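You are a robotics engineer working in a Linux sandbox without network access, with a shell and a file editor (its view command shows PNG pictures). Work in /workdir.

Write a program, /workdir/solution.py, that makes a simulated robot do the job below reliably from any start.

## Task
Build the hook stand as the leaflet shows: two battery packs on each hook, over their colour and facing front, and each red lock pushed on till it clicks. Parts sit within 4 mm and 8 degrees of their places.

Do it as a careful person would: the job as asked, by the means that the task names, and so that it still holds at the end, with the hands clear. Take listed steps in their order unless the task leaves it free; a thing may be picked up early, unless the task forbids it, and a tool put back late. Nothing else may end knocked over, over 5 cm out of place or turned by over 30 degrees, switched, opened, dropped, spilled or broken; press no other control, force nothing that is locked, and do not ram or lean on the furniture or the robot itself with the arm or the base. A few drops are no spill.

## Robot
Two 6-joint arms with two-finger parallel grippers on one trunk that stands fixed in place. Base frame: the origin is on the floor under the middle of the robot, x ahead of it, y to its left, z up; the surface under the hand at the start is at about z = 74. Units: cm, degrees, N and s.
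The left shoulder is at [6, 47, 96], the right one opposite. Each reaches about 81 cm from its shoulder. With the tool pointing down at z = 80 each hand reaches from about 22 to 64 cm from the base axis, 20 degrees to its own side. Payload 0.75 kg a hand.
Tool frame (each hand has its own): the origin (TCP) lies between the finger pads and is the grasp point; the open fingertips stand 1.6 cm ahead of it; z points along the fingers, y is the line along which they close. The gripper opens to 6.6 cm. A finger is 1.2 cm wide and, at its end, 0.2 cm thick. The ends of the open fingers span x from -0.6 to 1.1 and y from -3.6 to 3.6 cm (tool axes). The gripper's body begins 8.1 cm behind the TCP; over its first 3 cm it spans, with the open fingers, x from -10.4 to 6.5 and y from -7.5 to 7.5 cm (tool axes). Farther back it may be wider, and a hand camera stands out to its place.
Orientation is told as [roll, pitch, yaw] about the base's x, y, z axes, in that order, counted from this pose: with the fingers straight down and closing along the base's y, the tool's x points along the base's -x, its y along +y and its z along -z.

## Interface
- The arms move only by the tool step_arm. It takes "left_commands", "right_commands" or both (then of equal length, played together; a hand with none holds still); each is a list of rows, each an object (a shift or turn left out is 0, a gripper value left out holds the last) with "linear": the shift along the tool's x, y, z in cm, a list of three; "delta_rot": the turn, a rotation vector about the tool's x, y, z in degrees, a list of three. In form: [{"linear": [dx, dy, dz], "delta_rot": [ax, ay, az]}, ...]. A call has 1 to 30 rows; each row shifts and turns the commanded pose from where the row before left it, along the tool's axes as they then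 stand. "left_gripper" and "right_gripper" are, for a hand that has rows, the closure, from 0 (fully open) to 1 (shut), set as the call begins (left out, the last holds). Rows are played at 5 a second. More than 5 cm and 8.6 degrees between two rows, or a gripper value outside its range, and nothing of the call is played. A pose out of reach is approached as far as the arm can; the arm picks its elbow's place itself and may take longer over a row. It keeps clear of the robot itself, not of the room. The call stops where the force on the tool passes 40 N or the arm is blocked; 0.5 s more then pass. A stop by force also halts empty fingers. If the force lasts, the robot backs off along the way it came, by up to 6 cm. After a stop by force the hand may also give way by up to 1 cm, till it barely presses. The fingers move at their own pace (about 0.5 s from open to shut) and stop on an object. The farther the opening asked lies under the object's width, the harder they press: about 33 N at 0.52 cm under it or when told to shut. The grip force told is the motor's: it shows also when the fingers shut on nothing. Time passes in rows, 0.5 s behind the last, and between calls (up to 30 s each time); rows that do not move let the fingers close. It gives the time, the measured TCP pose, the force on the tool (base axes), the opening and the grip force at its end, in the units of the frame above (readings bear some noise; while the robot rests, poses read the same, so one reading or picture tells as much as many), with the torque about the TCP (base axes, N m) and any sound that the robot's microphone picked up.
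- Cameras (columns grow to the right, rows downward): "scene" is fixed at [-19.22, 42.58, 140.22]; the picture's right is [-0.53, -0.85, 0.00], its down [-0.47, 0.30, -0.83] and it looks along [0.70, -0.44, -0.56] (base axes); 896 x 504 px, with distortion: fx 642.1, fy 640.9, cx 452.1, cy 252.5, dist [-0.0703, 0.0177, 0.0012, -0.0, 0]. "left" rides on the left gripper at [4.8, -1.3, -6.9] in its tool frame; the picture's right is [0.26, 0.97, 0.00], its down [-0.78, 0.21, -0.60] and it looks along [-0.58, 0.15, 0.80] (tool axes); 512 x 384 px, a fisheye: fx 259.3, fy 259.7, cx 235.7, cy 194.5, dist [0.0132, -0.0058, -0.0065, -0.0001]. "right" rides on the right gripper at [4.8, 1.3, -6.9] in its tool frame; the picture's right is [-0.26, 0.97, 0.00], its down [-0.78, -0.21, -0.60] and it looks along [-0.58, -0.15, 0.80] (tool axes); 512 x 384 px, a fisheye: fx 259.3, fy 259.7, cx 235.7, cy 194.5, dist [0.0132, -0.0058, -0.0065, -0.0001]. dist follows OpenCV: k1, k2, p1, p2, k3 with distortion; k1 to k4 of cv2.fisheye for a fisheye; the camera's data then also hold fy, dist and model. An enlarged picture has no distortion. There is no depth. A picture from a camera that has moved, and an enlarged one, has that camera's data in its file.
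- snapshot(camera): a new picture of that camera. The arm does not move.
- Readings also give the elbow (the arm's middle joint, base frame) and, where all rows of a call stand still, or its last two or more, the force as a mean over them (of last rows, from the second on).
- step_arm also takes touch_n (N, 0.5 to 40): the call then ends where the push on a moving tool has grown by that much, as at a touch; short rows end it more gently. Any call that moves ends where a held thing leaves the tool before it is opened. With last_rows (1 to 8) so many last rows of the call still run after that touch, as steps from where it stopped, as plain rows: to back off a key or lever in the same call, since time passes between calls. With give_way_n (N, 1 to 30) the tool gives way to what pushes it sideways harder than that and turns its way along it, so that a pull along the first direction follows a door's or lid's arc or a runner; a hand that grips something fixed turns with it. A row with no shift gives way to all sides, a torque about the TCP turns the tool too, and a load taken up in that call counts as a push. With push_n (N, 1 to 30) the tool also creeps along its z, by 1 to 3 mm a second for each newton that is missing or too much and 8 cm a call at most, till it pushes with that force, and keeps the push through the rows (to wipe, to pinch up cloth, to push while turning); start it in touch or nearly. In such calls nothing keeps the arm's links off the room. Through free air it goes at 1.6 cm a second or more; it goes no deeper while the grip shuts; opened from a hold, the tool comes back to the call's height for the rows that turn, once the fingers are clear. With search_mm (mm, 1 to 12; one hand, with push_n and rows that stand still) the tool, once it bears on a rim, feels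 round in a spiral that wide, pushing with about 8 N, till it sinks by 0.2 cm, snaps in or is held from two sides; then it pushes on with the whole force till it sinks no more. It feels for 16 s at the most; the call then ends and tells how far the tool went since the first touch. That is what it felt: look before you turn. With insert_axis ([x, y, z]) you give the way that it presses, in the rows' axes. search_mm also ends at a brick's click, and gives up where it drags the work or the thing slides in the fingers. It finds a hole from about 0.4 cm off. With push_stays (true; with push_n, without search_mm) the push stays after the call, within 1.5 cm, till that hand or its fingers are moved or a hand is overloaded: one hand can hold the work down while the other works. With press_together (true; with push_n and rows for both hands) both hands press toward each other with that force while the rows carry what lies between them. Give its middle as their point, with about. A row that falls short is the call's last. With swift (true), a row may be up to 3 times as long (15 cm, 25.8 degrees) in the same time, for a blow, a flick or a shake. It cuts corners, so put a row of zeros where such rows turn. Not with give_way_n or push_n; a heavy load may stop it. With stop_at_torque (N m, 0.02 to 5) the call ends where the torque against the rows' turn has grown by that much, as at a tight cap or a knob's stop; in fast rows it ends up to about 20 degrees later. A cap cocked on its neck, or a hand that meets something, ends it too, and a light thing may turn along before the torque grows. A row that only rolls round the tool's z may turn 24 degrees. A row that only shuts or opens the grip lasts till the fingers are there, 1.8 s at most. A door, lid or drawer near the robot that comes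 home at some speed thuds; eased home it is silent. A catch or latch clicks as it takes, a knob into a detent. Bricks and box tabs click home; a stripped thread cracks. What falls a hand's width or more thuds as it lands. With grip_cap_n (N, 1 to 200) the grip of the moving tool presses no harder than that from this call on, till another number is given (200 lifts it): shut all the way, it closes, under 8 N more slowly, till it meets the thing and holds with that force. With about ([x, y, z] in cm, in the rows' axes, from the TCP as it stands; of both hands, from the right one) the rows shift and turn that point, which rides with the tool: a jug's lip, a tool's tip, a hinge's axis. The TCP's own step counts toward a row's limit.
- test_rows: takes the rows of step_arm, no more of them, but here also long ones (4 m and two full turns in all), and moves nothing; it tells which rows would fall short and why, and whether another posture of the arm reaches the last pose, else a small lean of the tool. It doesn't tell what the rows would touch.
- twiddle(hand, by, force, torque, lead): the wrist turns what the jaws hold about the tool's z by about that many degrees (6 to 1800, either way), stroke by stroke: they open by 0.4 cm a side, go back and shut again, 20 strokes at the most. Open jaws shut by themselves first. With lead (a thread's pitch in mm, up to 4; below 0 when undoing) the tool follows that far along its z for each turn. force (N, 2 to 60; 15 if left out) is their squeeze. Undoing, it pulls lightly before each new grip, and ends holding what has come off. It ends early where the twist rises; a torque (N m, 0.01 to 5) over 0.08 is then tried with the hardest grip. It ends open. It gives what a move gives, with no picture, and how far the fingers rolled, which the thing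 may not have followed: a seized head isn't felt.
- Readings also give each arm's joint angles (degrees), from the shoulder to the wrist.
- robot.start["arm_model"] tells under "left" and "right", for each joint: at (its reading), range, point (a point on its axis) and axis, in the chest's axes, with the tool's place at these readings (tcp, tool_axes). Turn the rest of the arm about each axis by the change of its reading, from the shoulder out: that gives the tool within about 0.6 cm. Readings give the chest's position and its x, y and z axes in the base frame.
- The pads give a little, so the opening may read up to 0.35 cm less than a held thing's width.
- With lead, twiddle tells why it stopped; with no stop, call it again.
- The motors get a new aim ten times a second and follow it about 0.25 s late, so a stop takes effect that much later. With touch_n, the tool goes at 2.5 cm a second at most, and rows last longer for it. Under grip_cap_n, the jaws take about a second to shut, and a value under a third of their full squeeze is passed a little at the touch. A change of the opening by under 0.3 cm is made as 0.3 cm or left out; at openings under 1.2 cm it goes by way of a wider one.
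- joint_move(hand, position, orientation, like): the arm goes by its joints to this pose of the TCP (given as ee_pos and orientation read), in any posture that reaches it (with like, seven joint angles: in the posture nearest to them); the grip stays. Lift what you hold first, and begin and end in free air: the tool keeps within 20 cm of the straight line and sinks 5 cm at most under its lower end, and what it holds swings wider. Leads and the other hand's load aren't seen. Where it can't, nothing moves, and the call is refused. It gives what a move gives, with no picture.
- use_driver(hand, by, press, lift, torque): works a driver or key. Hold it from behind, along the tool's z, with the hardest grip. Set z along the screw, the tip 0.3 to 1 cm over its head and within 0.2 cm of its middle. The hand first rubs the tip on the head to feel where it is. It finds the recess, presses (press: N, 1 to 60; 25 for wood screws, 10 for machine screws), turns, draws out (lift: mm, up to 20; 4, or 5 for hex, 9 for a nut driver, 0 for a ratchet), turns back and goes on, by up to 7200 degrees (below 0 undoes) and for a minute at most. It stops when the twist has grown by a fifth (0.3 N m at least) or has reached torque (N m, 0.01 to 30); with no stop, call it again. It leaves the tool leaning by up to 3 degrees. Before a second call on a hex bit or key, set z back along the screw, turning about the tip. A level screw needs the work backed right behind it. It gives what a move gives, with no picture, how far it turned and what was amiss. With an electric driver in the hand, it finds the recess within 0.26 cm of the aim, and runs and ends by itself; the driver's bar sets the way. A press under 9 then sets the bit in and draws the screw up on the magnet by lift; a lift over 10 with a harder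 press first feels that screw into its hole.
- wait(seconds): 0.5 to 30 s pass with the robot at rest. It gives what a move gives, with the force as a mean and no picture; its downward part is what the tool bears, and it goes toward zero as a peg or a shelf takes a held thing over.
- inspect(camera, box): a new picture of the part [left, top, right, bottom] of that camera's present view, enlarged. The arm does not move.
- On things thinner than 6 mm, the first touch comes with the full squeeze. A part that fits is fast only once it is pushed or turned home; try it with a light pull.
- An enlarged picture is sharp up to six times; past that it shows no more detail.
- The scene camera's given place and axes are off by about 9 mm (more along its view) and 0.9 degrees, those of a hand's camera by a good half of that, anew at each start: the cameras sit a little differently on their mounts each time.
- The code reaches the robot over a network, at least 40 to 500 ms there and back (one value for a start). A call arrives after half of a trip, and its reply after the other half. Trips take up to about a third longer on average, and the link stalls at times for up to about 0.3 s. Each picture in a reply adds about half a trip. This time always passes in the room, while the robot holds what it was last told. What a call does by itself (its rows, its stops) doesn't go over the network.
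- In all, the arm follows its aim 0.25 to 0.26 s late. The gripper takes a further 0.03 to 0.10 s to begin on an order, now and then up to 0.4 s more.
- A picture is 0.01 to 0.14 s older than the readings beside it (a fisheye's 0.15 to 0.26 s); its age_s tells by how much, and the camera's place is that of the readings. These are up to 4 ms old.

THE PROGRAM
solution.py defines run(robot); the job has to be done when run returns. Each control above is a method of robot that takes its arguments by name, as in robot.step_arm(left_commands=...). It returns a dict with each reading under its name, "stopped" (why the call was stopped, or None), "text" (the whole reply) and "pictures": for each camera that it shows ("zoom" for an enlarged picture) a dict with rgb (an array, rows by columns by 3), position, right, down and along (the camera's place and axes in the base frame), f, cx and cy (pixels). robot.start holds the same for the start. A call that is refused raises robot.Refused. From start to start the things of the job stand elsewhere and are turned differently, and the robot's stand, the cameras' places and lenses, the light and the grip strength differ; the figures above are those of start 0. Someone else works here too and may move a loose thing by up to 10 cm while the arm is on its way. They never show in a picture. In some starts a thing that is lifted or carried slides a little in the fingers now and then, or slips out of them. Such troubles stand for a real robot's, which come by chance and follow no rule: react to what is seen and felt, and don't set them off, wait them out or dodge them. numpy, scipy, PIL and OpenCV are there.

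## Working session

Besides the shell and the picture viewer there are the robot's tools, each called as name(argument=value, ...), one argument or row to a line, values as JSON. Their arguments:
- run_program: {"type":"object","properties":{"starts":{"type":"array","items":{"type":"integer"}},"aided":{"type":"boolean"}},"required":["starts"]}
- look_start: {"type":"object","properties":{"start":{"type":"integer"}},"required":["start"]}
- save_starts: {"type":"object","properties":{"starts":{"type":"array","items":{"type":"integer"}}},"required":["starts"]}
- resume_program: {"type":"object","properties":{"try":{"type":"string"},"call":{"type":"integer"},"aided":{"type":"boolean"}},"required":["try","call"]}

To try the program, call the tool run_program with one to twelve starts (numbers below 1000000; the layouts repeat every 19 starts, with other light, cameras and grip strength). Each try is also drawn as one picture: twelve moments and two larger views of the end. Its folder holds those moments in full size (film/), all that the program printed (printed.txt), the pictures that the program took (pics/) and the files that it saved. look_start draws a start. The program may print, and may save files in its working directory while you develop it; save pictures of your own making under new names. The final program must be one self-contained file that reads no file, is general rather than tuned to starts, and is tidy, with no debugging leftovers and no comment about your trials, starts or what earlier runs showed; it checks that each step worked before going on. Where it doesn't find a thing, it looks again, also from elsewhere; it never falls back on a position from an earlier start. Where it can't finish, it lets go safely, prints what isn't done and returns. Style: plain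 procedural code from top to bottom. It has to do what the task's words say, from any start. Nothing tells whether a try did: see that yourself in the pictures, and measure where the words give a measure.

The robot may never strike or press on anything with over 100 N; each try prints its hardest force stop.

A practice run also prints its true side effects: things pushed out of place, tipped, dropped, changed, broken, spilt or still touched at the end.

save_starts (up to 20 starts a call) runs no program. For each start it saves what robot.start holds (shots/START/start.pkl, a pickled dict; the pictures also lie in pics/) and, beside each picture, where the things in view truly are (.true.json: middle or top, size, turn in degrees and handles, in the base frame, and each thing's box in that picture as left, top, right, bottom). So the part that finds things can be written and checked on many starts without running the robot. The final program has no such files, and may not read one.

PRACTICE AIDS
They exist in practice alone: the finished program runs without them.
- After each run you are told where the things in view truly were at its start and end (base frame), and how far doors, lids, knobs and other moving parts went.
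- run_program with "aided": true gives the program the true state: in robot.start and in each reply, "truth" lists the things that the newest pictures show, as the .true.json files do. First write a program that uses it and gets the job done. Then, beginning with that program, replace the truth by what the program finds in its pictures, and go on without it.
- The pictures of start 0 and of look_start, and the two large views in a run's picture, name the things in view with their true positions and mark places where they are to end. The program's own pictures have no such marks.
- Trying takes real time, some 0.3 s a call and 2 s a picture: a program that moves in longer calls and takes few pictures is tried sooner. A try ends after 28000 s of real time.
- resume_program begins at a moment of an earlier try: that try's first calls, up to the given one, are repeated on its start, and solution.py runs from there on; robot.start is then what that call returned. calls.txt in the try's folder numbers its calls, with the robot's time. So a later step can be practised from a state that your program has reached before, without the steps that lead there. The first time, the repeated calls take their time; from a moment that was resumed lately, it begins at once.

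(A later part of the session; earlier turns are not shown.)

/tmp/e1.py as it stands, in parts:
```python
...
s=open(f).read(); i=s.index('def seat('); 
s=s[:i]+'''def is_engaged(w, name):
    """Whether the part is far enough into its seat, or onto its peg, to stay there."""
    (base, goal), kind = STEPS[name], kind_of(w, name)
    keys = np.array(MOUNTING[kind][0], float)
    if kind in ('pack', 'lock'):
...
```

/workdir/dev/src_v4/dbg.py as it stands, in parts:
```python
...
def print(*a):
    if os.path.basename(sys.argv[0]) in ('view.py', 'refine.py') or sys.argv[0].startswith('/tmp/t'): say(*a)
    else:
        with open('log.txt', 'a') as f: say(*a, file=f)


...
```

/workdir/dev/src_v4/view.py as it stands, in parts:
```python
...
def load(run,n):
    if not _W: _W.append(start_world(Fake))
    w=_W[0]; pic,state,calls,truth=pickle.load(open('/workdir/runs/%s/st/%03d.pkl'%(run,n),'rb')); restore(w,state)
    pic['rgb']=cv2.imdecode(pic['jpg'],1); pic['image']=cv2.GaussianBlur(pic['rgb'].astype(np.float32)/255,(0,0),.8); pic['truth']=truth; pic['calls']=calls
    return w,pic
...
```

```bash
cd /workdir; cat src/d_job.py src/e_steps.py
```

```text
# ---------------------------------------------------------------- finding the kit

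def likeness(picture, material):
    """For each pixel, from 0 to 1: how much it looks like this strong colour."""
    colour, wanted = tint(picture['image'])[..., :2], TINTS[MATERIALS.index(material), :2]
    along = colour @ wanted / (wanted @ wanted)
    across = colour @ (wanted[::-1] * [1, -1]) / (wanted @ wanted) / np.maximum(along, 0.5)
    return (np.clip((along - 0.45) / 0.25, 0, 1) * np.exp(-(across / 0.35) ** 2)).astype(np.float32)


def find_kit(w, eye):
    """Slides the kit's pattern of coloured things over the table till it matches a picture; True if its outlines fit."""
    picture = take_picture(w, eye)
    marks = [(colour, (-11.2, y, 0.6)) for colour, y in LABELS.items()] + [('red', (-13.5, y, 0.9)) for y in RACK_PLACES]
    marks += [(colour, (x, y, 7)) for x, y, colour in PACK_SLOTS]
    grid = box(np.arange(35, 80), np.arange(-25, 26), np.arange(-15, 16, 5))
    places = pose(grid * [1, 1, 0] + [0, 0, BOARD_TOP], grid * [0, 0, 1])
    blur = picture['f'] * (0.015 if eye == 'scene' else 0.05)
    at = project(picture, carry(inv(where(w, picture['camera'])) @ places, np.array([point for _, point in marks])))
    seen = ((at > 0) & (at < picture['image'].shape[1::-1])).all(2)
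    score = 0
    for colour in {colour for colour, _ in marks}:
        near = np.sqrt(cv2.GaussianBlur(likeness(picture, colour), (0, 0), blur)).clip(0, 0.5) * 2
        score = score + (pixels(near, at) * seen)[:, [c == colour for c, _ in marks]].sum(1)
    put(w, 'kit', None, places[score.argmax()], (0.05, 0.05, 2.5, 1.5, 1.5, 0.1))
    result = measure(w, [picture], [body[0] for body in thing_bodies(w)], 0.68)
    return bool(result) and result['support'] >= 0.68


def start_world(robot):
    w = {'robot': robot, 'nodes': {}, 'P': np.zeros((0, 0)), 'snaps': 0}
    for hand in SIDE:
        add_node(w, hand, (0.7, 0.7, 0.7, 2.2, 2.2, 2.2), parent=None, zero=np.zeros(6))
    take_readings(w, robot.start)
    for eye, lens in robot.start['pictures'].items():
        parent = eye if eye in SIDE else None
        mount = inv(w['nodes'][eye]['tool'] if parent else np.eye(4)) @ camera_reading(lens)
        spread = (0.4, 0.4, 0.4, 0.35, 0.35, 0.7) if parent else (0.7, 0.7, 0.7, 0.6, 0.6, 1.3)
        add_node(w, eye + ' camera', spread, parent=parent, T=mount, mount=mount, lens=lens)
    add_node(w, 'kit', np.zeros(6), parent=None, T=pose((55, 0, BOARD_TOP)), shape=make_shape(kit_solids(), 5))
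    add_node(w, 'stand', (0.03, 0.03, 0.5, 0.2, 0.2, 0.02), parent='kit', T=pose((-0.53, 0, 0)), shape=make_shape(stand_solids(), 5))

    def add_part(name, kind, solids, at, spread):
        add_node(w, name, spread, parent='kit', T=pose(at), shape=make_shape(solids), kind=kind)

    bar = make_kind(bar_solids(), 'bar', spin('z', (0, 180)))
    hook = make_kind(hook_solids(), 'hook', spin('z', (0,)))
    pack = make_kind(pack_solids('teal'), 'pack', spin('z', (0,)))
    lock = make_kind(lock_solids(), 'lock', spin('x', np.arange(0, 360, 22.5)))
    add_part('crossbar', bar, bar_solids(), (-20, 0, 0), (0.1, 1, 0.5, 0.15, 0.4, 0.03))
    for k, y in enumerate(RACK_PLACES):
        add_part('hook %d' % (k + 1), hook, hook_solids(), (3.5, y, 5.53), (0.5, 1.5, 1.5, 0.08, 0.3, 0.08))
        add_part('lock %d' % (k + 1), lock, lock_solids(), (-13.5, y, 0.9), (0.1, 0.5, 3, 0.25, 0.15, 0.03))
    for x, y, colour in PACK_SLOTS:
        name = '%s pack %d' % (colour, 1 + ('%s pack 1' % colour in w['nodes']))
        add_part(name, pack, pack_solids(colour), (x, y, 4.75), (0.3, 1.5, 1.5, 0.1, 0.4, 0.04))
    return w


SURVEY = [((46, 14, 79, 0, 87, 31), 6.6), ((59, 10, 91, -14, 58, 104), 1.5),
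          ((42, -4, 107, -6, 42, -140), 4.0), ((25, -1, 98, 0, 82, 25), 6.6)]


def survey(w):
    """Finds the kit, then learns the errors of both arms and of all cameras from a few views of it.

    The crossbar, and any part that these views do not show in its holder, is left to be searched for.
    """
    w['nodes']['crossbar']['lost'] = True
    for hand in SIDE:
        reset_aim(w, hand)
    found = find_kit(w, 'scene')
    for hand in SIDE:
        rest(w, hand)
    found = found or find_kit(w, 'scene')
    for hand, (posture, _) in itertools.product(SIDE, SURVEY):
        if not found:
            travel(w, hand, np.array(posture, float))
            found = find_kit(w, hand)
            rest(w, hand)
    if not found:
        raise Setback('the kit is nowhere to be seen')
    seen = [observe(w, [take_picture(w, 'scene')])]
    for hand in SIDE:
        for posture, opening in SURVEY:
            travel(w, hand, np.array(posture, float), **{hand + '_gripper': 1 - opening / FULL_OPENING})
            picture = take_picture(w, hand)
            measure(w, [picture], [hand])
            seen.append(observe(w, [picture]))
        rest(w, hand)
    for name, node in w['nodes'].items():
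        if 'kind' in node and np.median([support[name] for support in seen if name in support] or 0) < 0.6:
            node['lost'] = True


# ---------------------------------------------------------------- looking

def points_of(w, *names):
    return np.vstack([carry(where(w, name), w['nodes'][name]['shape']['points']) for name in names])


def look(w, eyes, *names, points=None):
    """Corrects the estimate by pictures of these things; returns the first one's support (None: not in view)."""
    points = points_of(w, names[0]) if points is None else points
    return observe(w, [take_picture(w, eye, points) for eye in eyes], names).get(names[0])


def confirm(w, eyes, *names, **options):
    support = look(w, eyes, *names, **options)
    if support is not None and support < 0.6:
        raise Setback('the %s is not where it was thought to be' % names[0])


def share_seen(scene, eye, points):
    return (cast(scene, eye, points - eye)[0] > 1 - 0.8 / norm(points - eye, axis=1)).mean()


def aim_camera(w, hand, points, unlike=(), busy=(), overview=False):
    """Moves a hand to where its camera has a free view of the points, from a side unlike these directions.

    It keeps clear of the busy bodies, too, and for an overview it stays high.  Returns whether it found such a place.
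    """
    target = (points.min(0) + points.max(0)) / 2
    ahead = np.array([(-4, 0, 21), (-7, 0, 28)] if overview else [(3.5, 0, 12), (3.5, 0, 20)])
    choices = box(np.arange(-180, 180, 22.5), np.arange(0, 46 if overview else 91, 15), (0, 90, 180, 270))
    tools = pose(target) @ spin('z', choices[:, 0]) @ spin('y', -choices[:, 1]) @ DOWN @ spin('z', choices[:, 2])
    tools = (tools[:, None] @ pose(-ahead)).reshape(-1, 4, 4)
    q, eyes = inverse(hand, tools), (tools @ w['nodes'][hand + ' camera']['T'])[:, :3, 3]
    costs = 0.6 * strain(q) + np.abs(q - joints(w, hand)).max(1) / 300
    costs[overview & (tools[:, 2, 3] < BOARD_TOP + 21)] = np.inf
    for direction in unlike:
        costs += 2 * (unit(target - eyes) @ direction) ** 4
    scene = obstacles(w, hand, more=busy)
    some = points[::max(len(points) // 30, 1)]
    for k in np.argsort(costs)[:min(200, np.isfinite(costs).sum())]:
        costs[k] -= 1 + 5 * share_seen(scene, eyes[k], some)
    for k in np.argsort(costs)[:min(80, np.isfinite(costs).sum())]:
        if arm_room(hand, q[k:k + 1], *hand_points(hand, w['nodes'][hand]['width']), scene)[0] > 1.8:
            travel(w, hand, q[k])
            return True
    return False


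def view_of(w, eye, points):
    return unit(points.mean(0) - where(w, eye + ' camera')[:3, 3])


# ---------------------------------------------------------------- handling parts

SQUEEZE = {'bar': 200, 'hook': 200, 'lock': 200, 'pack': 14}


def rename_frame(w, name, symmetry):
    """Describes a held part by its frame turned by one of its symmetries."""
    node = w['nodes'][name]
    w['nodes'][node['parent']]['grasp'] = turned(w['nodes'][node['parent']]['grasp'], symmetry)
    F = np.eye(len(w['P']))
    F[node['slot'], node['slot']] = adjoint(symmetry)
    w['P'] = F @ w['P'] @ F.T
    node['T'] = node['T'] @ inv(symmetry)


def may_have_slid(w, name, amount=1.0):
    """Admits that a held part may have turned or shifted between the pads."""
    hand = w['nodes'][name]['parent']
    loosen(w, name, amount * np.array([0.7, 2, 0.7, 0.1, 0.03, 0.1]), w['nodes'][hand]['grasp']['point'])


def clamp(w, hand, name, grasp):
    """The shut pads have centred the part; along them it keeps its place."""
    off = twist(where(w, name, hand) @ grasp.get('approach', grasp['tool'])) * [0, 1, 0, 1, 0, 1]
    w['nodes'][hand]['grasp'] = dict(grasp)
    put(w, name, hand, untwist(off) @ inv(grasp['tool']), np.zeros(6))
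    loosen(w, name, np.array([1.5, 2, 1.5, 0.15, 0.07, 0.15]) * (2 if 'approach' in grasp else 1), grasp['point'])


def still_holds(w, hand):
    arm = w['nodes'][hand]
    return held_by(w, hand) is not None and arm['width'] > max(arm['grasp']['width'] - 0.7, 0.1)


def open_and_back_off(w, hand, grasp):
    """Opens the hand, wider than it came if there is room for that, and draws it back."""
    scene, q = obstacles(w, hand), inverse(hand, backed_off(where(w, hand), np.array([0, 2, BACK_OFF])))
    openings = np.minimum(opening_for(grasp) + np.array([0, 0.8, 1.6]), FULL_OPENING)
    rooms = [arm_room(hand, q, *hand_points(hand, opening), scene).min() for opening in openings]
    set_grip(w, hand, openings[np.argmax(np.array(rooms) + 0.1 * openings)])
    go_straight(w, hand, backed_off(where(w, hand)), step=1.0)


def let_go(w, hand, name, parent):
    """Opens the hand, leaves the part with its new parent and backs off."""
    attach(w, name, parent)
    open_and_back_off(w, hand, w['nodes'][hand]['grasp'])


def grip(w, hand, name, grasp):
    """Closes the hand on a part that rests somewhere or that the other hand holds."""
    node = w['nodes'][name]
    giver = node['parent'] if node['parent'] in SIDE else None
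    eyes, tool = (hand, giver or 'scene'), grasp.get('approach', grasp['tool'])
    set_grip(w, hand, opening_for(grasp))
    travel(w, hand, backed_off(where(w, name) @ tool))
    for distance in (2.0, 0):
        confirm(w, eyes, name)
        settle(w, hand, backed_off(where(w, name) @ tool, distance), within=0.4 if distance else 0.2, step=1.0)
    confirm(w, [hand], name)
    if norm((where(w, hand, name) - tool)[:3, 3]) > 0.2:
        settle(w, hand, where(w, name) @ tool, within=0.15)
    set_grip(w, hand, 0, SQUEEZE[node['kind']['name']])
    if not -0.5 < w['nodes'][hand]['width'] - grasp['width'] < (0.9 if 'approach' in grasp else 0.3):
        open_and_back_off(w, hand, grasp)
        raise Setback('the %s hand missed the %s' % (hand, name))
    clamp(w, hand, name, grasp)
    if giver:
        open_and_back_off(w, giver, w['nodes'][giver]['grasp'])
        may_have_slid(w, name)
        confirm(w, eyes, name)
        rest(w, giver)


def pick_up(w, hand, name, grasp):
    """Grips a resting part and lifts it out of its holder; lets it be if it jams there."""
    holder, arm = w['nodes'][name]['parent'], w['nodes'][hand]
    grip(w, hand, name, grasp)
    start, drift = where(w, hand), arm['drift']
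    for height in (1.2, 2.4, 3.6):
        go_straight(w, hand, pose((0, 0, height)) @ start, step=0.6, pace=0.8, free=height > 2)
        if where(w, hand)[2, 3] < start[2, 3] + height - 1.7:
            arm['drift'] = drift
            go_straight(w, hand, start, step=0.6, pace=0.8, free=False)
            let_go(w, hand, name, holder)
            loosen(w, name, (2, 3, 2, 0.1, 0.15, 0.3))
            raise Setback('the %s jams' % name)
    may_have_slid(w, name)
    confirm(w, (hand, 'scene'), name)


def put_down(w, hand):
    """Sets what the hand holds on a free place of the board, if possible on a side that it will stay on."""
    name, arm = held_by(w, hand), w['nodes'][hand]
    part = w['nodes'][name]
    steady, _ = resting_turns(part['shape'])
    others = pose(turn=Rotation.random(20, RANDOM).as_rotvec(degrees=True)) @ pose(-part['shape']['points'].mean(0))
    others[:, 2, 3] -= carry(others, part['shape']['points'])[..., 2].min(1)
    choices = box((-19, -16), np.arange(-16, 17, 4), np.arange(-180, 180, 30))
    turns = spin('z', choices[:, 2])[:, None] @ np.concatenate([steady, others])
    tools = ((where(w, 'kit') @ pose(choices * [1, 1, 0] + [0, 0, 0.25]))[:, None] @ turns).reshape(-1, 4, 4) @ inv(part['T'])
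    q = inverse(hand, pose(np.outer((0, 4), (0, 0, 1))) @ tools[:, None])
    costs = strain(q).max(1) + 3 * tools[:, 2, 2] + np.tile(np.repeat((0, 6), (len(steady), len(others))), len(choices))
    scene, (points, margin) = obstacles(w, hand, [name]), hand_points(hand, opening_for(arm['grasp']))
    points, margin = np.vstack([points, carry(part['T'], part['shape']['points'])]), np.pad(margin, (0, len(part['shape']['points'])))
    for k in np.argsort(costs)[:np.isfinite(costs).sum()]:
        if arm_room(hand, q[k], points, margin, scene).min() > 0.1:
            travel(w, hand, q[k, 1])
            ease(w, hand, pose((0, 0, -0.2)) @ tools[k])
            let_go(w, hand, name, 'kit')
            rest(w, hand)
            part['lost'] = True
            return
    raise Setback('there is no place to put the %s down' % name)


def fingertip_hold(w, name, spots, hands, busy=()):
    """One of the hands, and its poses (touching, above) for setting shut fingers on a thing, near the first of these spots."""
    choices = box(range(len(spots)), np.arange(-90, 91, 22.5), (15, 30, 45, 58), np.arange(0, 360, 45))
    spots = np.array(spots, float)[choices[:, 0].astype(int)]
    tools = pose(spots) @ spin('z', choices[:, 1]) @ spin('y', -choices[:, 2]) @ DOWN @ spin('z', choices[:, 3]) @ pose((-0.35, 0, -1.6))
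    ways, best = pose(np.outer((0, 3.0), (0, 0, 1))) @ tools[:, None], (np.inf, None, None)
    for hand in hands:
        q, scene = inverse(hand, where(w, name) @ ways), obstacles(w, hand, more=busy)
        costs = strain(q).max(1) + (norm(spots - spots[0], axis=1) / 7) ** 1.5 + (choices[:, 2] / 50) ** 2
        points, margin = hand_points(hand, 0)
        behind = points[:, 2] < -0.4
        for k in np.argsort(costs):
            if costs[k] >= best[0]:
                break
            room = arm_room(hand, q[k], points[behind][::2], margin[behind][::2], scene).min()
            if room > 0.25 and costs[k] + 3 * max(0.8 - room, 0) < best[0]:
                best = costs[k] + 3 * max(0.8 - room, 0), hand, ways[k]
    if best[1] is None:
        raise Setback('no hand has room to press on the %s' % name)
    print('bear down', name, best[1], '%.1f' % best[0], carry(best[2][0], np.array([(0.35, 0, 1.6)]))[0].round(0), best[2][0][:3, 2].round(1), stamp())
    return best[1:]


def bear_down(w, name, hand, poses, forces):
    touching, above = poses
    set_grip(w, hand, 0)
    travel(w, hand, where(w, name) @ above)
    look(w, [hand], name, points=carry(where(w, name) @ touching, box(span(4), span(4), span(2, 1.6))))
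    go_straight(w, hand, where(w, name) @ touching, step=0.7, pace=0.8, free=False)
    push(w, hand, np.array([0, 0, -1.0]), forces, 2.5)


def lift_off(w, hand):
    relax(w, hand)
    go_straight(w, hand, pose((0, 0, 3)) @ where(w, hand), step=1.0)


def rake(w, name, count=3000):
    """Sets shut fingertips down behind a part and draws it some way toward the open front of the board."""
    points = points_of(w, name)
    ground, around, everything = points[:, 2].min(), fixtures(w, [name]), fixtures(w)
    body = points[points[:, 2] > ground + 0.6]
    turn, length = RANDOM.normal(0, 50, count), RANDOM.uniform(2.5, 7, count)
    along = -(where(w, 'kit') @ spin('z', turn))[:, :3, 0]
    anchors = (body.mean(0) + RANDOM.choice(body, count)) / 2
    offsets = body - anchors[:, None]
    ahead = np.einsum('npk,nk->np', offsets, along)
    in_lane = (offsets[..., :2] ** 2).sum(2) - ahead ** 2 < 1
    gap = RANDOM.uniform(0.8, 4, count)
    tips = anchors + along * ((ahead * in_lane).min(1) - gap)[:, None]
    lean = spin('z', RANDOM.uniform(-100, 100, count)) @ spin('y', -RANDOM.uniform(0, 60, count))
    tools = pose(tips) @ lean @ DOWN @ spin('z', RANDOM.uniform(0, 360, count)) @ pose((-0.35, 0, -1.6))
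    tools[:, 2, 3] += ground + 0.3 - carry(tools, FINGER_SECTIONS[0])[..., 2].min(1)
    strokes = along * (gap + length)[:, None]
    ways = pose(strokes[:, None] * np.c_[[0, 0, 0.5, 1, 1]] + np.outer((3, 0, 0, 0, 3), (0, 0, 1))) @ tools[:, None]
    costs = np.array([strain(inverse(hand, ways)).max(1) for hand in SIDE]) + (turn / 50) ** 2 + 0.4 * (gap - length)
    for k in np.argsort(costs, axis=None)[:np.isfinite(costs).sum()]:
        hand, k = list(SIDE)[k // count], k % count
        q, fist = inverse(hand, ways[k]), hand_points(hand, 0)
        swept = points + np.outer(np.arange(0.5, length[k]), along[k])[:, None] + [0, 0, 0.3]
        if (arm_room(hand, q[:2], *fist, everything).min() > 0.1 and arm_room(hand, q[2:], *fist, around).min() > 0.1
                and clearance(around, swept).min() > 0):
            break
    else:
        raise Setback('no hand can get at the %s' % name)
    rest(w, OTHER[hand])
    set_grip(w, hand, 0)
    travel(w, hand, q[0])
    confirm(w, (hand, 'scene'), name)
    settle(w, hand, ways[k, 1], within=0.15, step=1.0)
    for T in blend(ways[k, 1], ways[k, 3], 1.5):
        go_straight(w, hand, T, step=0.5, pace=0.6)
        if norm((where(w, hand) - T)[:3, 3]) > 1.0:
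            break
    go_straight(w, hand, pose((0, 0, 3) - 0.5 * along[k]) @ where(w, hand), step=1.0)
    put(w, name, 'kit', inv(where(w, 'kit')) @ pose(length[k] * along[k]) @ where(w, name), np.ones(6))


def fetch(w, name, way):
    """Gets the part into a hand that can take it along its way; returns that hand."""
    for _ in range(5):
        holder = w['nodes'][name]['parent']
        cost, chain = plan(w, name, way, first_holds(w, name, False))
        if cost > 12 and holder not in SIDE:
            chain = min((cost, chain), plan(w, name, way, first_holds(w, name, True)), key=lambda entry: entry[0])[1]
        if chain is None:
            if holder in SIDE:
                put_down(w, holder)
            else:
                rake(w, name)
            raise Setback('no hand can take the %s to its place' % name)
        if holder not in SIDE:
            rest(w, OTHER[chain[0][0]])
            pick_up(w, chain[0][0], name, chain[0][1])
        elif len(chain) > 1:
            hand, grasp, part = chain[1]
            travel(w, holder, part @ inv(w['nodes'][name]['T']))
            may_have_slid(w, name)
            confirm(w, (holder, 'scene'), name)
            grip(w, hand, name, grasp)
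        else:
            w['nodes'][holder]['grasp'] = chain[0][1]
            rename_frame(w, name, inv(chain[0][1]['symmetry']))
            return holder
    raise Setback('the %s goes from hand to hand in vain' % name)


def tool_for(w, name, base, goal):
    """The tool pose that gives the held part this pose in the base's frame."""
    return where(w, base) @ goal @ inv(w['nodes'][name]['T'])


def misses(w, name, base, goal, points):
    """How far these points of the part are from where the goal pose has them, in the base's axes."""
    return carry(where(w, name, base), np.array(points, float)) - carry(goal, np.array(points, float))


def ease(w, hand, T, most=6.0, within=0.17):
    """Moves gently to the tool pose T, pushing with about so many N at most; True if it got there."""
    arm = w['nodes'][hand]
    drift = arm['drift']
    for _ in range(5):
        reply = go_straight(w, hand, T, step=0.5, pace=0.6)
        there = norm((where(w, hand) - T)[:3, 3]) < within
        if there or norm(reply[hand + '_mean force']) > most:
            break
    arm['drift'] = drift
    return there
```

```bash
cd /workdir; tail -12 runs/024_start9/log.txt | cut -c1-250; tail -4 runs/024_start9/calls.txt | cut -c1-400; sed -n 1,235p src/c_motion.py
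```

```text
   [call 980 step_arm] ['left hand out of reach, approached as far as the arm can: row 4 (row 4: joint 5 at its end (1 is at the shoulder); short by 2.3 cm and 3.0 degrees)']
   [call 982 step_arm] ['left hand out of reach, approached as far as the arm can: row 1 (row 1: joint 5 at its end (1 is at the shoulder); short by 4.5 cm and 5.0 degrees)']
entered [-0.01  0.    0.03]
placed [-0.09  0.38  0.45 -0.07 -0.03  0.01]
bear down stand left 1.1 [-10.  -6.   1.] [ 0.7  0.  -0.7] [c1002 p512 1583s cpu210]
   [call 1004 step_arm] ['left hand out of reach, approached as far as the arm can: row 5 (row 5: the arm is stretched; short by 2.9 cm and 2.0 degrees)']
   [call 1005 step_arm] ['left hand out of reach, approached as far as the arm can: row 10 (row 10: the arm is stretched; short by 3.0 cm and 3.0 degrees)']
   [call 1007 step_arm] ['left hand out of reach, approached as far as the arm can: row 1 (row 1: the arm is stretched; short by 0.7 cm and 1.0 degrees)']
   [call 1008 step_arm] ['left hand out of reach, approached as far as the arm can: row 1 (row 1: the arm is stretched; short by 0.8 cm and 1.0 degrees)']
   [call 1009 step_arm] ['left hand out of reach, approached as far as the arm can: row 1 (row 1: the arm is stretched; short by 0.8 cm and 1.0 degrees)']
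   [call 1010 step_arm] ['left hand out of reach, approached as far as the arm can: row 1 (row 1: the arm is stretched; short by 0.7 cm and 1.0 degrees)']
   [call 1016 step_arm] ['left hand out of reach, approached as far as the arm can: row 12 (row 12: joint 6 at its end (1 is at the shoulder); short by 1.2 cm and 1.0 degrees)']
1013 1691.8 s step_arm
1014 1698.6 s step_arm
1015 1699.5 s step_arm
1016 1702.7 s step_arm


# ---------------------------------------------------------------- moving

SAG = np.array([0, 0.16, 0.15, 0.64, 0.28, 0])          # degrees that a joint gives per N m of weight
GIVE = np.array([0.65, 0.16, 0.15, 0.64, 0.28, 0.6])     # degrees of aim that make it press with 1 N m
DEAD_BAND = np.array([0.3, 0.19, 0.19, 0.05, 0.03, 0.3])  # degrees that it trails by friction, plus 0.07 per N m
MOST_LEAD = 6.9                                          # with an aim much farther ahead, a joint counts as blocked


class Setback(Exception):
    """A step did not work; the caller looks at how things stand and goes on from there."""


def joints(w, hand):
    return w['nodes'][hand]['q'] + w['nodes'][hand]['zero']


def held_by(w, hand):
    return next((name for name, node in w['nodes'].items() if node['parent'] == hand and 'shape' in node), None)


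def reset_aim(w, hand):
    """Sets the motors' aim, which a stop leaves unknown, to where the arm is."""
    arm = w['nodes'][hand]
    q = arm['q'] - SAG * gravity_torque(hand, arm['q'])
    arm.update(aim=forward(hand, q), push=np.zeros(6), drift=np.zeros(6))
    angles = Rotation.from_matrix(arm['aim'][:3, :3] @ TOOL_DOWN).as_euler('xyz', degrees=True)
    try:
        take_readings(w, w['robot'].joint_move(hand=hand, position=arm['aim'][:3, 3].tolist(),
                                               orientation=angles.tolist(), like=np.insert(q, 2, 0).tolist()))
    except w['robot'].Refused:
        pass


def send_rows(w, hand, rows, **options):
    for k in range(0, len(rows), 30):
        reply = w['robot'].step_arm(**{hand + '_commands': rows[k:k + 30]}, **options)
        take_readings(w, reply)
        if reply['stopped']:
            for arm in SIDE:
                reset_aim(w, arm)
            raise Setback('the %s arm stopped: %s' % (hand, reply['stopped']))
    return reply


def aim_rows(w, hand, q, pace):
    """Rows that take the motors' aim to the joint readings q, aiming off for weight and friction."""
    arm, weight, rows = w['nodes'][hand], gravity_torque(hand, q), []
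    aim = q - SAG * weight - arm['drift'] + arm['push'] * (DEAD_BAND + 0.07 * np.abs(weight))
    for T in blend(arm['aim'], forward(hand, aim), pace, 1.73 * pace):
        d = twist(inv(arm['aim']) @ T)
        rows.append({'linear': d[3:].tolist(), 'delta_rot': d[:3].tolist()})
        arm['aim'] = T
    return rows


def play(w, hand, path, still=3, free=True, pace=4.8, **options):
    """Leads the arm through these true joint angles; in free air it learns from how far off it ends."""
    arm = w['nodes'][hand]
    rows, at = [], arm['q']
    for q in path - arm['zero']:
        moves = np.abs(q - at) > 0.04
        arm['push'] = np.where(moves, np.sign(q - at), 0.5 * arm['push'])
        at = np.where(moves, q, at)
        rows += aim_rows(w, hand, q, pace)
    reply = send_rows(w, hand, rows + [{}] * still, **options)
    if free:
        arm['drift'] = np.clip(arm['drift'] + 0.5 * (arm['q'] - at), -2, 2)
    return reply


def press(w, hand, T, force):
    """Makes the hand, which something stops at the tool pose T, press on it with this force (base axes)."""
    arm, q = w['nodes'][hand], inverse(hand, T)
    force, motions = np.r_[0, 0, 0, np.array(force, float) @ T[:3, :3]], screws(hand, q)
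    lead = GIVE * np.degrees(0.01) * (force @ motions)
    lead /= max(np.abs(lead).max() / MOST_LEAD, 1)
    arm['push'] = np.tanh(3 * solve(motions, unit(force)))
    send_rows(w, hand, aim_rows(w, hand, q - arm['zero'] + lead, 1.2) + [{}] * 3)


def relax(w, hand):
    press(w, hand, where(w, hand), (0, 0, 0))


def push(w, hand, along, forces, farthest, bias=(0, 0, 0)):
    """Presses along a direction with each of the forces in turn, steering the tool back onto its line; a snap ends it."""
    start, gone, steer, snaps = where(w, hand), 0.0, np.array(bias, float), w['snaps']
    for force in forces:
        press(w, hand, pose(gone * along + steer) @ start, force * along)
        moved = (where(w, hand) - start)[:3, 3]
        gone = moved @ along
        print('   push', hand[0], force, np.array(DBG['last'][hand + '_mean force']), moved, steer)
        steer = np.clip(steer - moved + gone * along, -0.8, 0.8)
        if gone > farthest or w['snaps'] > snaps:
            break
    return moved


def reachable(q, margin=0.0):
    return ((q > LOWEST + margin) & (q < HIGHEST - margin)).all(-1)


def go_straight(w, hand, T, step=2.0, **options):
    path = inverse(hand, blend(where(w, hand), T, step))
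    if not reachable(path, -4).all() or np.abs(np.diff(np.vstack([joints(w, hand), path]), axis=0)).max() > 40:
        raise Setback('the %s arm cannot go straight there' % hand)
    return play(w, hand, path, **options)


def settle(w, hand, T, within=0.09, tries=3, **options):
    """Goes straight to the tool pose T and corrects what is left; returns how far off the tool ends."""
    for _ in range(tries):
        go_straight(w, hand, T, **options)
        off = twist(inv(T) @ where(w, hand))
        if norm(off[3:]) < within and norm(off[:3]) < 5 * within:
            break
    return norm(off[3:])


def set_grip(w, hand, opening, force=200):
    w['nodes'][hand]['shut'] = opening == 0
    closure = float(np.clip(1 - opening / FULL_OPENING, 0, 1))
    rows = [{}] * (3 if force == 200 else 7)
    return send_rows(w, hand, rows, **{hand + '_gripper': closure, 'grip_cap_n': force})


def hand_points(hand, width):
    """Sample points of a gripper in its tool frame, and the room that each should keep."""
    points = np.vstack([carry(T, shape['points']) for _, shape, T in gripper_bodies(hand, np.eye(4), width)])
    return points, np.interp(points[:, 2], (-8, -3, 1.6), (0.6, 0.3, 0))


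def arm_room(hand, q, points, margin, scene):
    """The clearance of the hand (given by its points) and the forearm in each of the postures q."""
    _, elbow, tool = arm_frames(hand, q)
    return np.minimum(clearance(scene, carry(tool, points), margin), clearance(scene, carry(elbow, LINK['points']), 0.8))


def obstacles(w, hand, leave_out=(), more=()):
    return scenery(thing_bodies(w, leave_out) + arm_bodies(w, OTHER[hand]) + [('trunk', TRUNK, np.eye(4)), *more])


def joint_line(hand, a, b):
    """Postures from a (left out) to b, spaced for one row each."""
    tools = forward(hand, np.linspace(a, b, 9))
    d = twist(inv(tools[:-1]) @ tools[1:])
    n = int(8 * max(norm(d[:, 3:], axis=1).max() / 3.5, norm(d[:, :3], axis=1).max() / 7)) + 1
    return np.linspace(a, b, n + 1)[1:]


def find_way(w, hand, goal):
    """Postures that lead the arm, and what it holds, to the goal posture without touching anything."""
    load = held_by(w, hand)
    points, margin = hand_points(hand, w['nodes'][hand]['width'])
    if load:
        cargo = carry(w['nodes'][load]['T'], w['nodes'][load]['shape']['points'])
        points, margin = np.vstack([points, cargo]), np.r_[margin, np.zeros(len(cargo))]
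    scene = obstacles(w, hand, [load])
    ends = np.array([joints(w, hand), goal])
    end_room, end_places = arm_room(hand, ends, points, margin, scene), forward(hand, ends)[:, :3, 3]

    def is_clear(a, b):
        q = np.linspace(a, b, 2 * len(joint_line(hand, a, b)) + 1)
        away = norm(forward(hand, q)[:, None, :3, 3] - end_places, axis=2)
        needed = np.minimum((np.minimum(end_room, 1.0) - 0.25 + 0.15 * away).min(1), 1.3)
        return all((arm_room(hand, q[k::4], points, margin, scene) >= needed[k::4]).all() for k in range(min(4, len(q))))

    if is_clear(*ends):
        return joint_line(hand, *ends)
    trees = [[[ends[0]]], [[ends[1]]]]
    for trial in range(500):
        side, size = trial % 2, min(4 + trial * 0.6, 35)
        branch = trees[side][RANDOM.choice([RANDOM.integers(len(trees[side])), -1]) if trial > 50 else 0]
        tool = forward(hand, branch[-1])
        if trial > 50 and tool[2, 3] < BOARD_TOP + 22 and RANDOM.random() < 0.6:
            q = inverse(hand, pose(RANDOM.normal((0, 0, 3), 1.2)) @ backed_off(tool, RANDOM.uniform(0, 2)))
        else:
            jump = RANDOM.normal(size=6) * [0.5, 0.5, 0.7, 1, 0.7, 1] - [0, 0.8, 0, 0, 0, 0]
            q = branch[-1] + size * jump + RANDOM.uniform(0, 0.4) * (ends[1 - side] - branch[-1])
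        q = np.clip(q, LOWEST, HIGHEST)
        if is_clear(branch[-1], q):
            trees[side].append(branch + [q])
            for other in [trees[1 - side][0]] + trees[1 - side][1:][-3:]:
                if is_clear(q, other[-1]):
                    stops = (branch + [q] + other[::-1])[::1 - 2 * side]
                    return np.vstack([np.vstack([joint_line(hand, a, b), b]) for a, b in zip(stops, stops[1:])])
    raise Setback('the %s arm finds no free way' % hand)


def travel(w, hand, goal, **options):
    """Moves the arm to a posture or tool pose through free air."""
    q = inverse(hand, goal) if goal.ndim == 2 else goal
    if not reachable(q, -4):
        raise Setback('the %s arm cannot reach there' % hand)
    play(w, hand, find_way(w, hand, q), still=4, **options)


def rest(w, hand):
    if np.abs(joints(w, hand) - REST).max() > 8:
        travel(w, hand, REST)


# ---------------------------------------------------------------- choosing grasps

DOWN = pose(turn=(0, 180, 0))
BACK_OFF = 4.5
PASS_COST = 5.0


def pinches(points, turns, depth, width, cost):
    """Grasps (tool poses in the part's frame) that pinch each point, in each turn, so deep behind the fingertips."""
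    turns = np.reshape(turns, (-1, 4, 4))
    return [{'tool': pose(point) @ turn @ roll @ pose((0.08 * depth - 0.35, 0, depth - 1.6)), 'point': np.array(point, float),
             'width': width, 'depth': depth, 'cost': cost(point)}
            for point in points for turn in turns for roll in spin('z', (0, 180))]


def grasps_for(kind):
    """Ways to hold a part; the cost says how unfit a way is for putting the part in its place."""
    around = np.arange(0, 360, 15)
    sideways = spin('x', np.arange(-75, 76, 15)) @ spin('z', 90) @ DOWN
    if kind == 'bar':
        level = spin('z', around) @ spin('x', 90) @ spin('y', -90) @ DOWN
        return (pinches([(0, y, 1.35) for y in (0, 7.4, -7.4)], sideways, 0.3, 1.0, lambda p: 0.2 * abs(p[1]))
                + pinches([(0, y, 1.55) for y in (0, 7.4, -7.4)], level, 0.35, 3.1, lambda p: 0.2 * abs(p[1])))
    if kind == 'pack':
        edges = [(0, 0, z) for z in (3.4, 1.7, 0, -1.7, -3.4)]
        return (pinches(edges, spin('y', around) @ DOWN, 0.6, 5.6, lambda p: 0.15 * (3.4 - p[2]))
                + pinches([(0, y, 2.8) for y in (1.8, -1.8)], sideways, 0.3, 0.26, lambda p: 2))
    round_about = spin('x', np.arange(0, 360, 22.5))[:, None] @ spin('y', np.arange(-72, 73, 12)) @ DOWN
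    if kind == 'hook':
        along = carry(PEG, box((-2.6, -4.2, -5.8, -7.4), 0, 0))
        return pinches(along, round_about, 0.7, 0.4, lambda p: 0.6 * (-2.6 - p[0]))
```

```bash
cd /workdir; grep -n "out of reach" runs/024_start*/log.txt | cut -c1-260 | awk -F: '{print $1}' | uniq -c; grep -n -B8 "call 980" runs/024_start9/log.txt | cut -c1-250; cat > /tmp/t31.py <<'E'
import pickle,sys,numpy as np
np.set_printoptions(precision=0,suppress=True,linewidth=200)
P=pickle.load(open('runs/%s/plays.pkl'%sys.argv[1],'rb'))
for p in P:
    if int(sys.argv[2])<=p['call']<=int(sys.argv[3]) and (len(sys.argv)<5 or p['hand']==sys.argv[4]):
        print(p['call'],p['hand'],'before',p['before'],'goal',p['path'][-1],'after',p['after'],'n',len(p['path']), 'F',p['force'])
E
python /tmp/t31.py 024_start9 950 1016 left; sed -n '/^def inverse/,/^def gravity/p' src/a_base.py; grep -n "LOWEST\|HIGHEST\|^REST" src/a_base.py; sed -n '/^def take_readings/,/^def /p' src/*.py; python -c "
import pickle;s=pickle.load(open('shots/0/start.pkl','rb'));print([j['range'] for j in s['arm_model']['left']['joints']] if 'joints' in s['arm_model']['left'] else s['arm_model']['left'])"
```

```text
     16 runs/024_start9/log.txt
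157-   push r 17.5 [-16.18  -1.72   0.56] [ 0.08 -0.13 -0.04] [ 0.   -0.14 -0.25]
158-   [call 955 step_arm] ['heard: snap']
159-   push r 20.0 [-18.19  -1.65   0.66] [ 0.18 -0.14  0.04] [ 0.   -0.01 -0.2 ]
160-final [-0.01  0.37  0.12  0.02 -0.02  0.07] 0.98
161-== lock 3 [c963 p490 1519s cpu202]
162-plan lock 4 1.5 r pt[-0.1,0,0] z[-0.2,0,-1] y[0,1,0] width 4.28 [c963 p490 1519s cpu203]
163-   jump lock 4 p491 [-0.47 -1.16  0.32  0.27 -0.    0.01] 0.96
164-plan lock 4 0.3 r pt[-0.1,0,0] z[-0.2,0,-1] y[0,1,0] width 1.66 [c979 p497 1541s cpu204]
165:   [call 980 step_arm] ['left hand out of reach, approached as far as the arm can: row 4 (row 4: joint 5 at its end (1 is at the shoulder); short by 2.3 cm and 3.0 degrees)']
958 left before [ 50. -38. 132. -44.  40.  45.] goal [ 50. -38. 126. -38.  44.  38.] after [ 18. -43. 108.  15.  55. -41.] n 4 F [-1.7, -0.3, -2.2]
964 left before [ 17. -43. 107.  15.  55. -41.] goal [  3. -26. 120.   7.  73.   1.] after [ -9. -14.  82.   2.  92. -28.] n 11 F [0.3, -1.6, 1.0]
980 left before [ -9. -14.  82.   2.  93. -28.] goal [  3. -26. 120.   7.  73.   1.] after [-11.  13.  14.   6. 123. -40.] n 6 F [-1.0, -0.7, -0.5]
983 left before [-11.  13.  13.   6. 124. -40.] goal [ 90.  34.  91. -82.  68.  33.] after [ 82. -31.  68. -51.  95. -12.] n 33 F [1.3, -1.0, 2.6]
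1005 left before [ 82. -31.  68. -51.  95. -12.] goal [ 67.  59.  56. -44.  60. 139.] after [-13.  16.  13.  29.  74. -16.] n 30 F [0.5, 0.1, 0.4]
def inverse(hand, T):
    """Joint angles for the tool pose T; out of reach, the elbow comes out straight."""
    s = SIDE[hand]
    x, y, z = np.moveaxis(T[..., :3, 3] - HAND * T[..., :3, 2] - SHOULDER * [1, s, 1], -1, 0)
    cosine = (x * x + y * y + z * z - UPPER_ARM ** 2 - FOREARM ** 2) / (2 * UPPER_ARM * FOREARM)
    bend = np.arccos(np.clip(cosine, -1, 1))
    lean = np.arctan2(np.hypot(x, y), z) - np.arctan2(FOREARM * np.sin(bend), UPPER_ARM + FOREARM * np.cos(bend))
    waist = np.arctan2(y, x)
    M = spin('y', -np.degrees(lean + bend)) @ spin('z', -np.degrees(waist)) @ T
    q = [-s * waist, lean, bend, -s * np.arctan2(M[..., 1, 2], M[..., 0, 2]),
         np.arccos(np.clip(M[..., 2, 2], -1, 1)), -s * np.arctan2(M[..., 2, 1], -M[..., 2, 0])]
    return np.degrees(np.stack(q, -1)) + [0, -ELBOW_BEND, ELBOW_BEND, 0, 0, 0]


def screws(hand, q):
    """The tool's twist, in its own frame, for one degree of each joint (a column each)."""
    return twist(inv(forward(hand, q)) @ forward(hand, q + np.eye(6) * 0.01)).T / 0.01


def gravity_torque(hand, q):
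80:LOWEST = np.array([-60, -70, 23, -172, 10, -172])
81:HIGHEST = np.array([100, 68, 160, 172, 112, 172])
82:REST = np.array([5.0, -25, 120, 0, 70, 0])
def take_readings(w, reply):
    w['snaps'] += 'snap' in str(reply.get('heard'))
    for hand in SIDE:
        arm = w['nodes'][hand]
        arm['tool'] = tool_reading(reply, hand)
        arm['width'] = reply[hand + '_gripper_width']
        before = arm.get('q')
        arm['q'] = np.delete(reply[hand + '_joint angles'], 2)
        if before is not None:
            travel = np.minimum(np.abs(arm['q'] - before).sum() / 60, 1)
            w['P'][arm['slot'], arm['slot']] += travel * np.diag([0.04, 0.04, 0.04, 0.08, 0.08, 0.08]) ** 2
        exact = inverse(hand, arm['tool'])
        if np.abs(exact - arm['q']).max() < 0.4:
            arm['q'] = exact


def add_node(w, name, spread, **fields):
{'at': [37.14, 13.22, 0.0, 82.97, 0.03, 85.08, 36.98], 'range': [[-175.0, 175.0], [-104.0, 70.0], [0.0, 0.0], [2.0, 178.0], [-175.0, 175.0], [-105.0, 126.0], [-175.0, 175.0]], 'point': [[6.0, 47.0, -4.8], [6.0, 47.0, 0.0], [6.0, 47.0, 0.0], [16.09, 39.36, 27.84], [31.94, 27.35, 25.68], [39.87, 21.35, 24.6], [39.68, 21.49, 14.13]], 'axis': [[0.0, 0.0, -1.0], [0.6037, 0.7972, 0.0], [0.0, 0.0, 0.0], [0.6037, 0.7972, 0.0], [-0.7926, 0.6002, 0.1079], [0.6037, 0.7972, -0.0005], [0.018, -0.013, 0.9998]], 'slides': [False, False, False, False, False, False, False], 'tcp': [39.52, 21.61, 4.63], 'tool_axes': [[-0.9999, 0.0018, 0.0172], [0.002, 0.9999, 0.013], [-0.0172, 0.013, -0.9998]]}
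```

```bash
cd /workdir; sed -n 135,160p runs/024_start9/log.txt | cut -c1-250;  python /tmp/t31.py 024_start9 900 960 left; sed -n 940,960p runs/024_start9/calls.txt
```

```text
final [-0.03  0.4  -0.18  0.03 -0.04  0.05] 0.96
== lock 2 [c894 p465 1377s cpu194]
plan lock 3 1.8 r pt[-0.1,0,0] z[0,0,-1] y[0,1,0] width 0.00 [c894 p465 1377s cpu194]
plan lock 3 0.5 r pt[-0.1,0,0] z[0,0,-1] y[0,1,0] width 1.66 [c911 p472 1396s cpu195]
entered [-0.29  0.11 -0.07]
placed [-0.16  0.47  0.1  -0.09  0.09 -0.05]
bear down stand left 1.2 [-10.  -6.   1.] [ 0.7  0.  -0.7] [c932 p487 1434s cpu201]
   [call 934 step_arm] ['left hand out of reach, approached as far as the arm can: row 26 (row 26: the arm is stretched; short by 0.8 cm and 1.0 degrees)']
   [call 935 step_arm] ['left hand out of reach, approached as far as the arm can: row 1 (row 1: the arm is stretched; short by 2.4 cm and 6.0 degrees)']
   [call 936 step_arm] ['left hand out of reach, approached as far as the arm can: row 1 (row 1: the arm is stretched; short by 3.0 cm and 4.0 degrees)']
   [call 938 step_arm] ['left hand out of reach, approached as far as the arm can: row 2 (row 2: the arm is stretched; short by 0.6 cm and 1.0 degrees)']
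   [call 939 step_arm] ['left hand out of reach, approached as far as the arm can: row 1 (row 1: the arm is stretched; short by 0.7 cm and 1.0 degrees)']
   [call 940 step_arm] ['left hand out of reach, approached as far as the arm can: row 1 (row 1: the arm is stretched; short by 0.7 cm and 1.0 degrees)']
   [call 941 step_arm] ['left hand out of reach, approached as far as the arm can: row 1 (row 1: the arm is stretched; short by 0.8 cm and 1.0 degrees)']
   push l 10 [ 0.9  -2.43 -1.57] [-1.16 12.69  7.7 ] [0. 0. 0.]
   push l 20 [ 0.28  0.39 -1.54] [-1.83 11.64 13.62] [ 0.8 -0.8  0. ]
   push l 28 [ 0.44  0.33 -1.83] [-2.55 10.83 18.26] [ 0.8 -0.8  0. ]
   push r 5.0 [-6.1  -2.34  1.38] [0.   0.06 0.04] [ 0.   0.  -0.2]
   push r 7.5 [-8.29 -1.72  1.58] [0.02 0.06 0.03] [ 0.   -0.06 -0.24]
   push r 10.0 [-8.93 -0.79  2.01] [0.03 0.05 0.02] [ 0.   -0.12 -0.27]
   push r 12.5 [-11.16  -0.52   1.75] [0.05 0.02 0.  ] [ 0.   -0.17 -0.29]
   push r 15.0 [-13.77  -1.08   1.46] [ 0.06 -0.05 -0.05] [ 0.   -0.19 -0.29]
   push r 17.5 [-16.18  -1.72   0.56] [ 0.08 -0.13 -0.04] [ 0.   -0.14 -0.25]
   [call 955 step_arm] ['heard: snap']
   push r 20.0 [-18.19  -1.65   0.66] [ 0.18 -0.14  0.04] [ 0.   -0.01 -0.2 ]
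final [-0.01  0.37  0.12  0.02 -0.02  0.07] 0.98
913 left before [  2. -25. 121.   7.  72.  -0.] goal [  15.   40.   71.   81.   91. -112.] after [  16.   40.   71.   80.   92. -111.] n 19 F [-5.2, 1.2, 1.6]
936 left before [  16.   40.   71.   80.   92. -111.] goal [ 67.  59.  56. -44.  61. 140.] after [ -0. -18.  28.  40. 113. -68.] n 65 F [0.0, 1.2, 2.8]
945 left before [ -0. -18.  28.  40. 113. -68.] goal [ 67.  62.  55. -45.  59. 142.] after [ 67.  31. 109. -77.  46. 156.] n 120 F [-1.1, 2.0, 1.3]
958 left before [ 50. -38. 132. -44.  40.  45.] goal [ 50. -38. 126. -38.  44.  38.] after [ 18. -43. 108.  15.  55. -41.] n 4 F [-1.7, -0.3, -2.2]
940 1545.8 s step_arm
941 1546.8 s step_arm
942 1553.5 s step_arm
943 1560.2 s step_arm
944 1566.9 s step_arm
945 1571.8 s step_arm
946 1575.7 s step_arm
947 1578.2 s step_arm
948 1580.4 s step_arm
949 1582.1 s step_arm
950 1583.6 s step_arm
951 1585.1 s step_arm
952 1586.7 s step_arm
953 1588.3 s step_arm
954 1589.8 s step_arm
955 1591.4 s step_arm
956 1593.9 s step_arm
957 1597.9 s step_arm
958 1600.6 s step_arm
959 1602.1 s step_arm
960 1603.7 s step_arm
```

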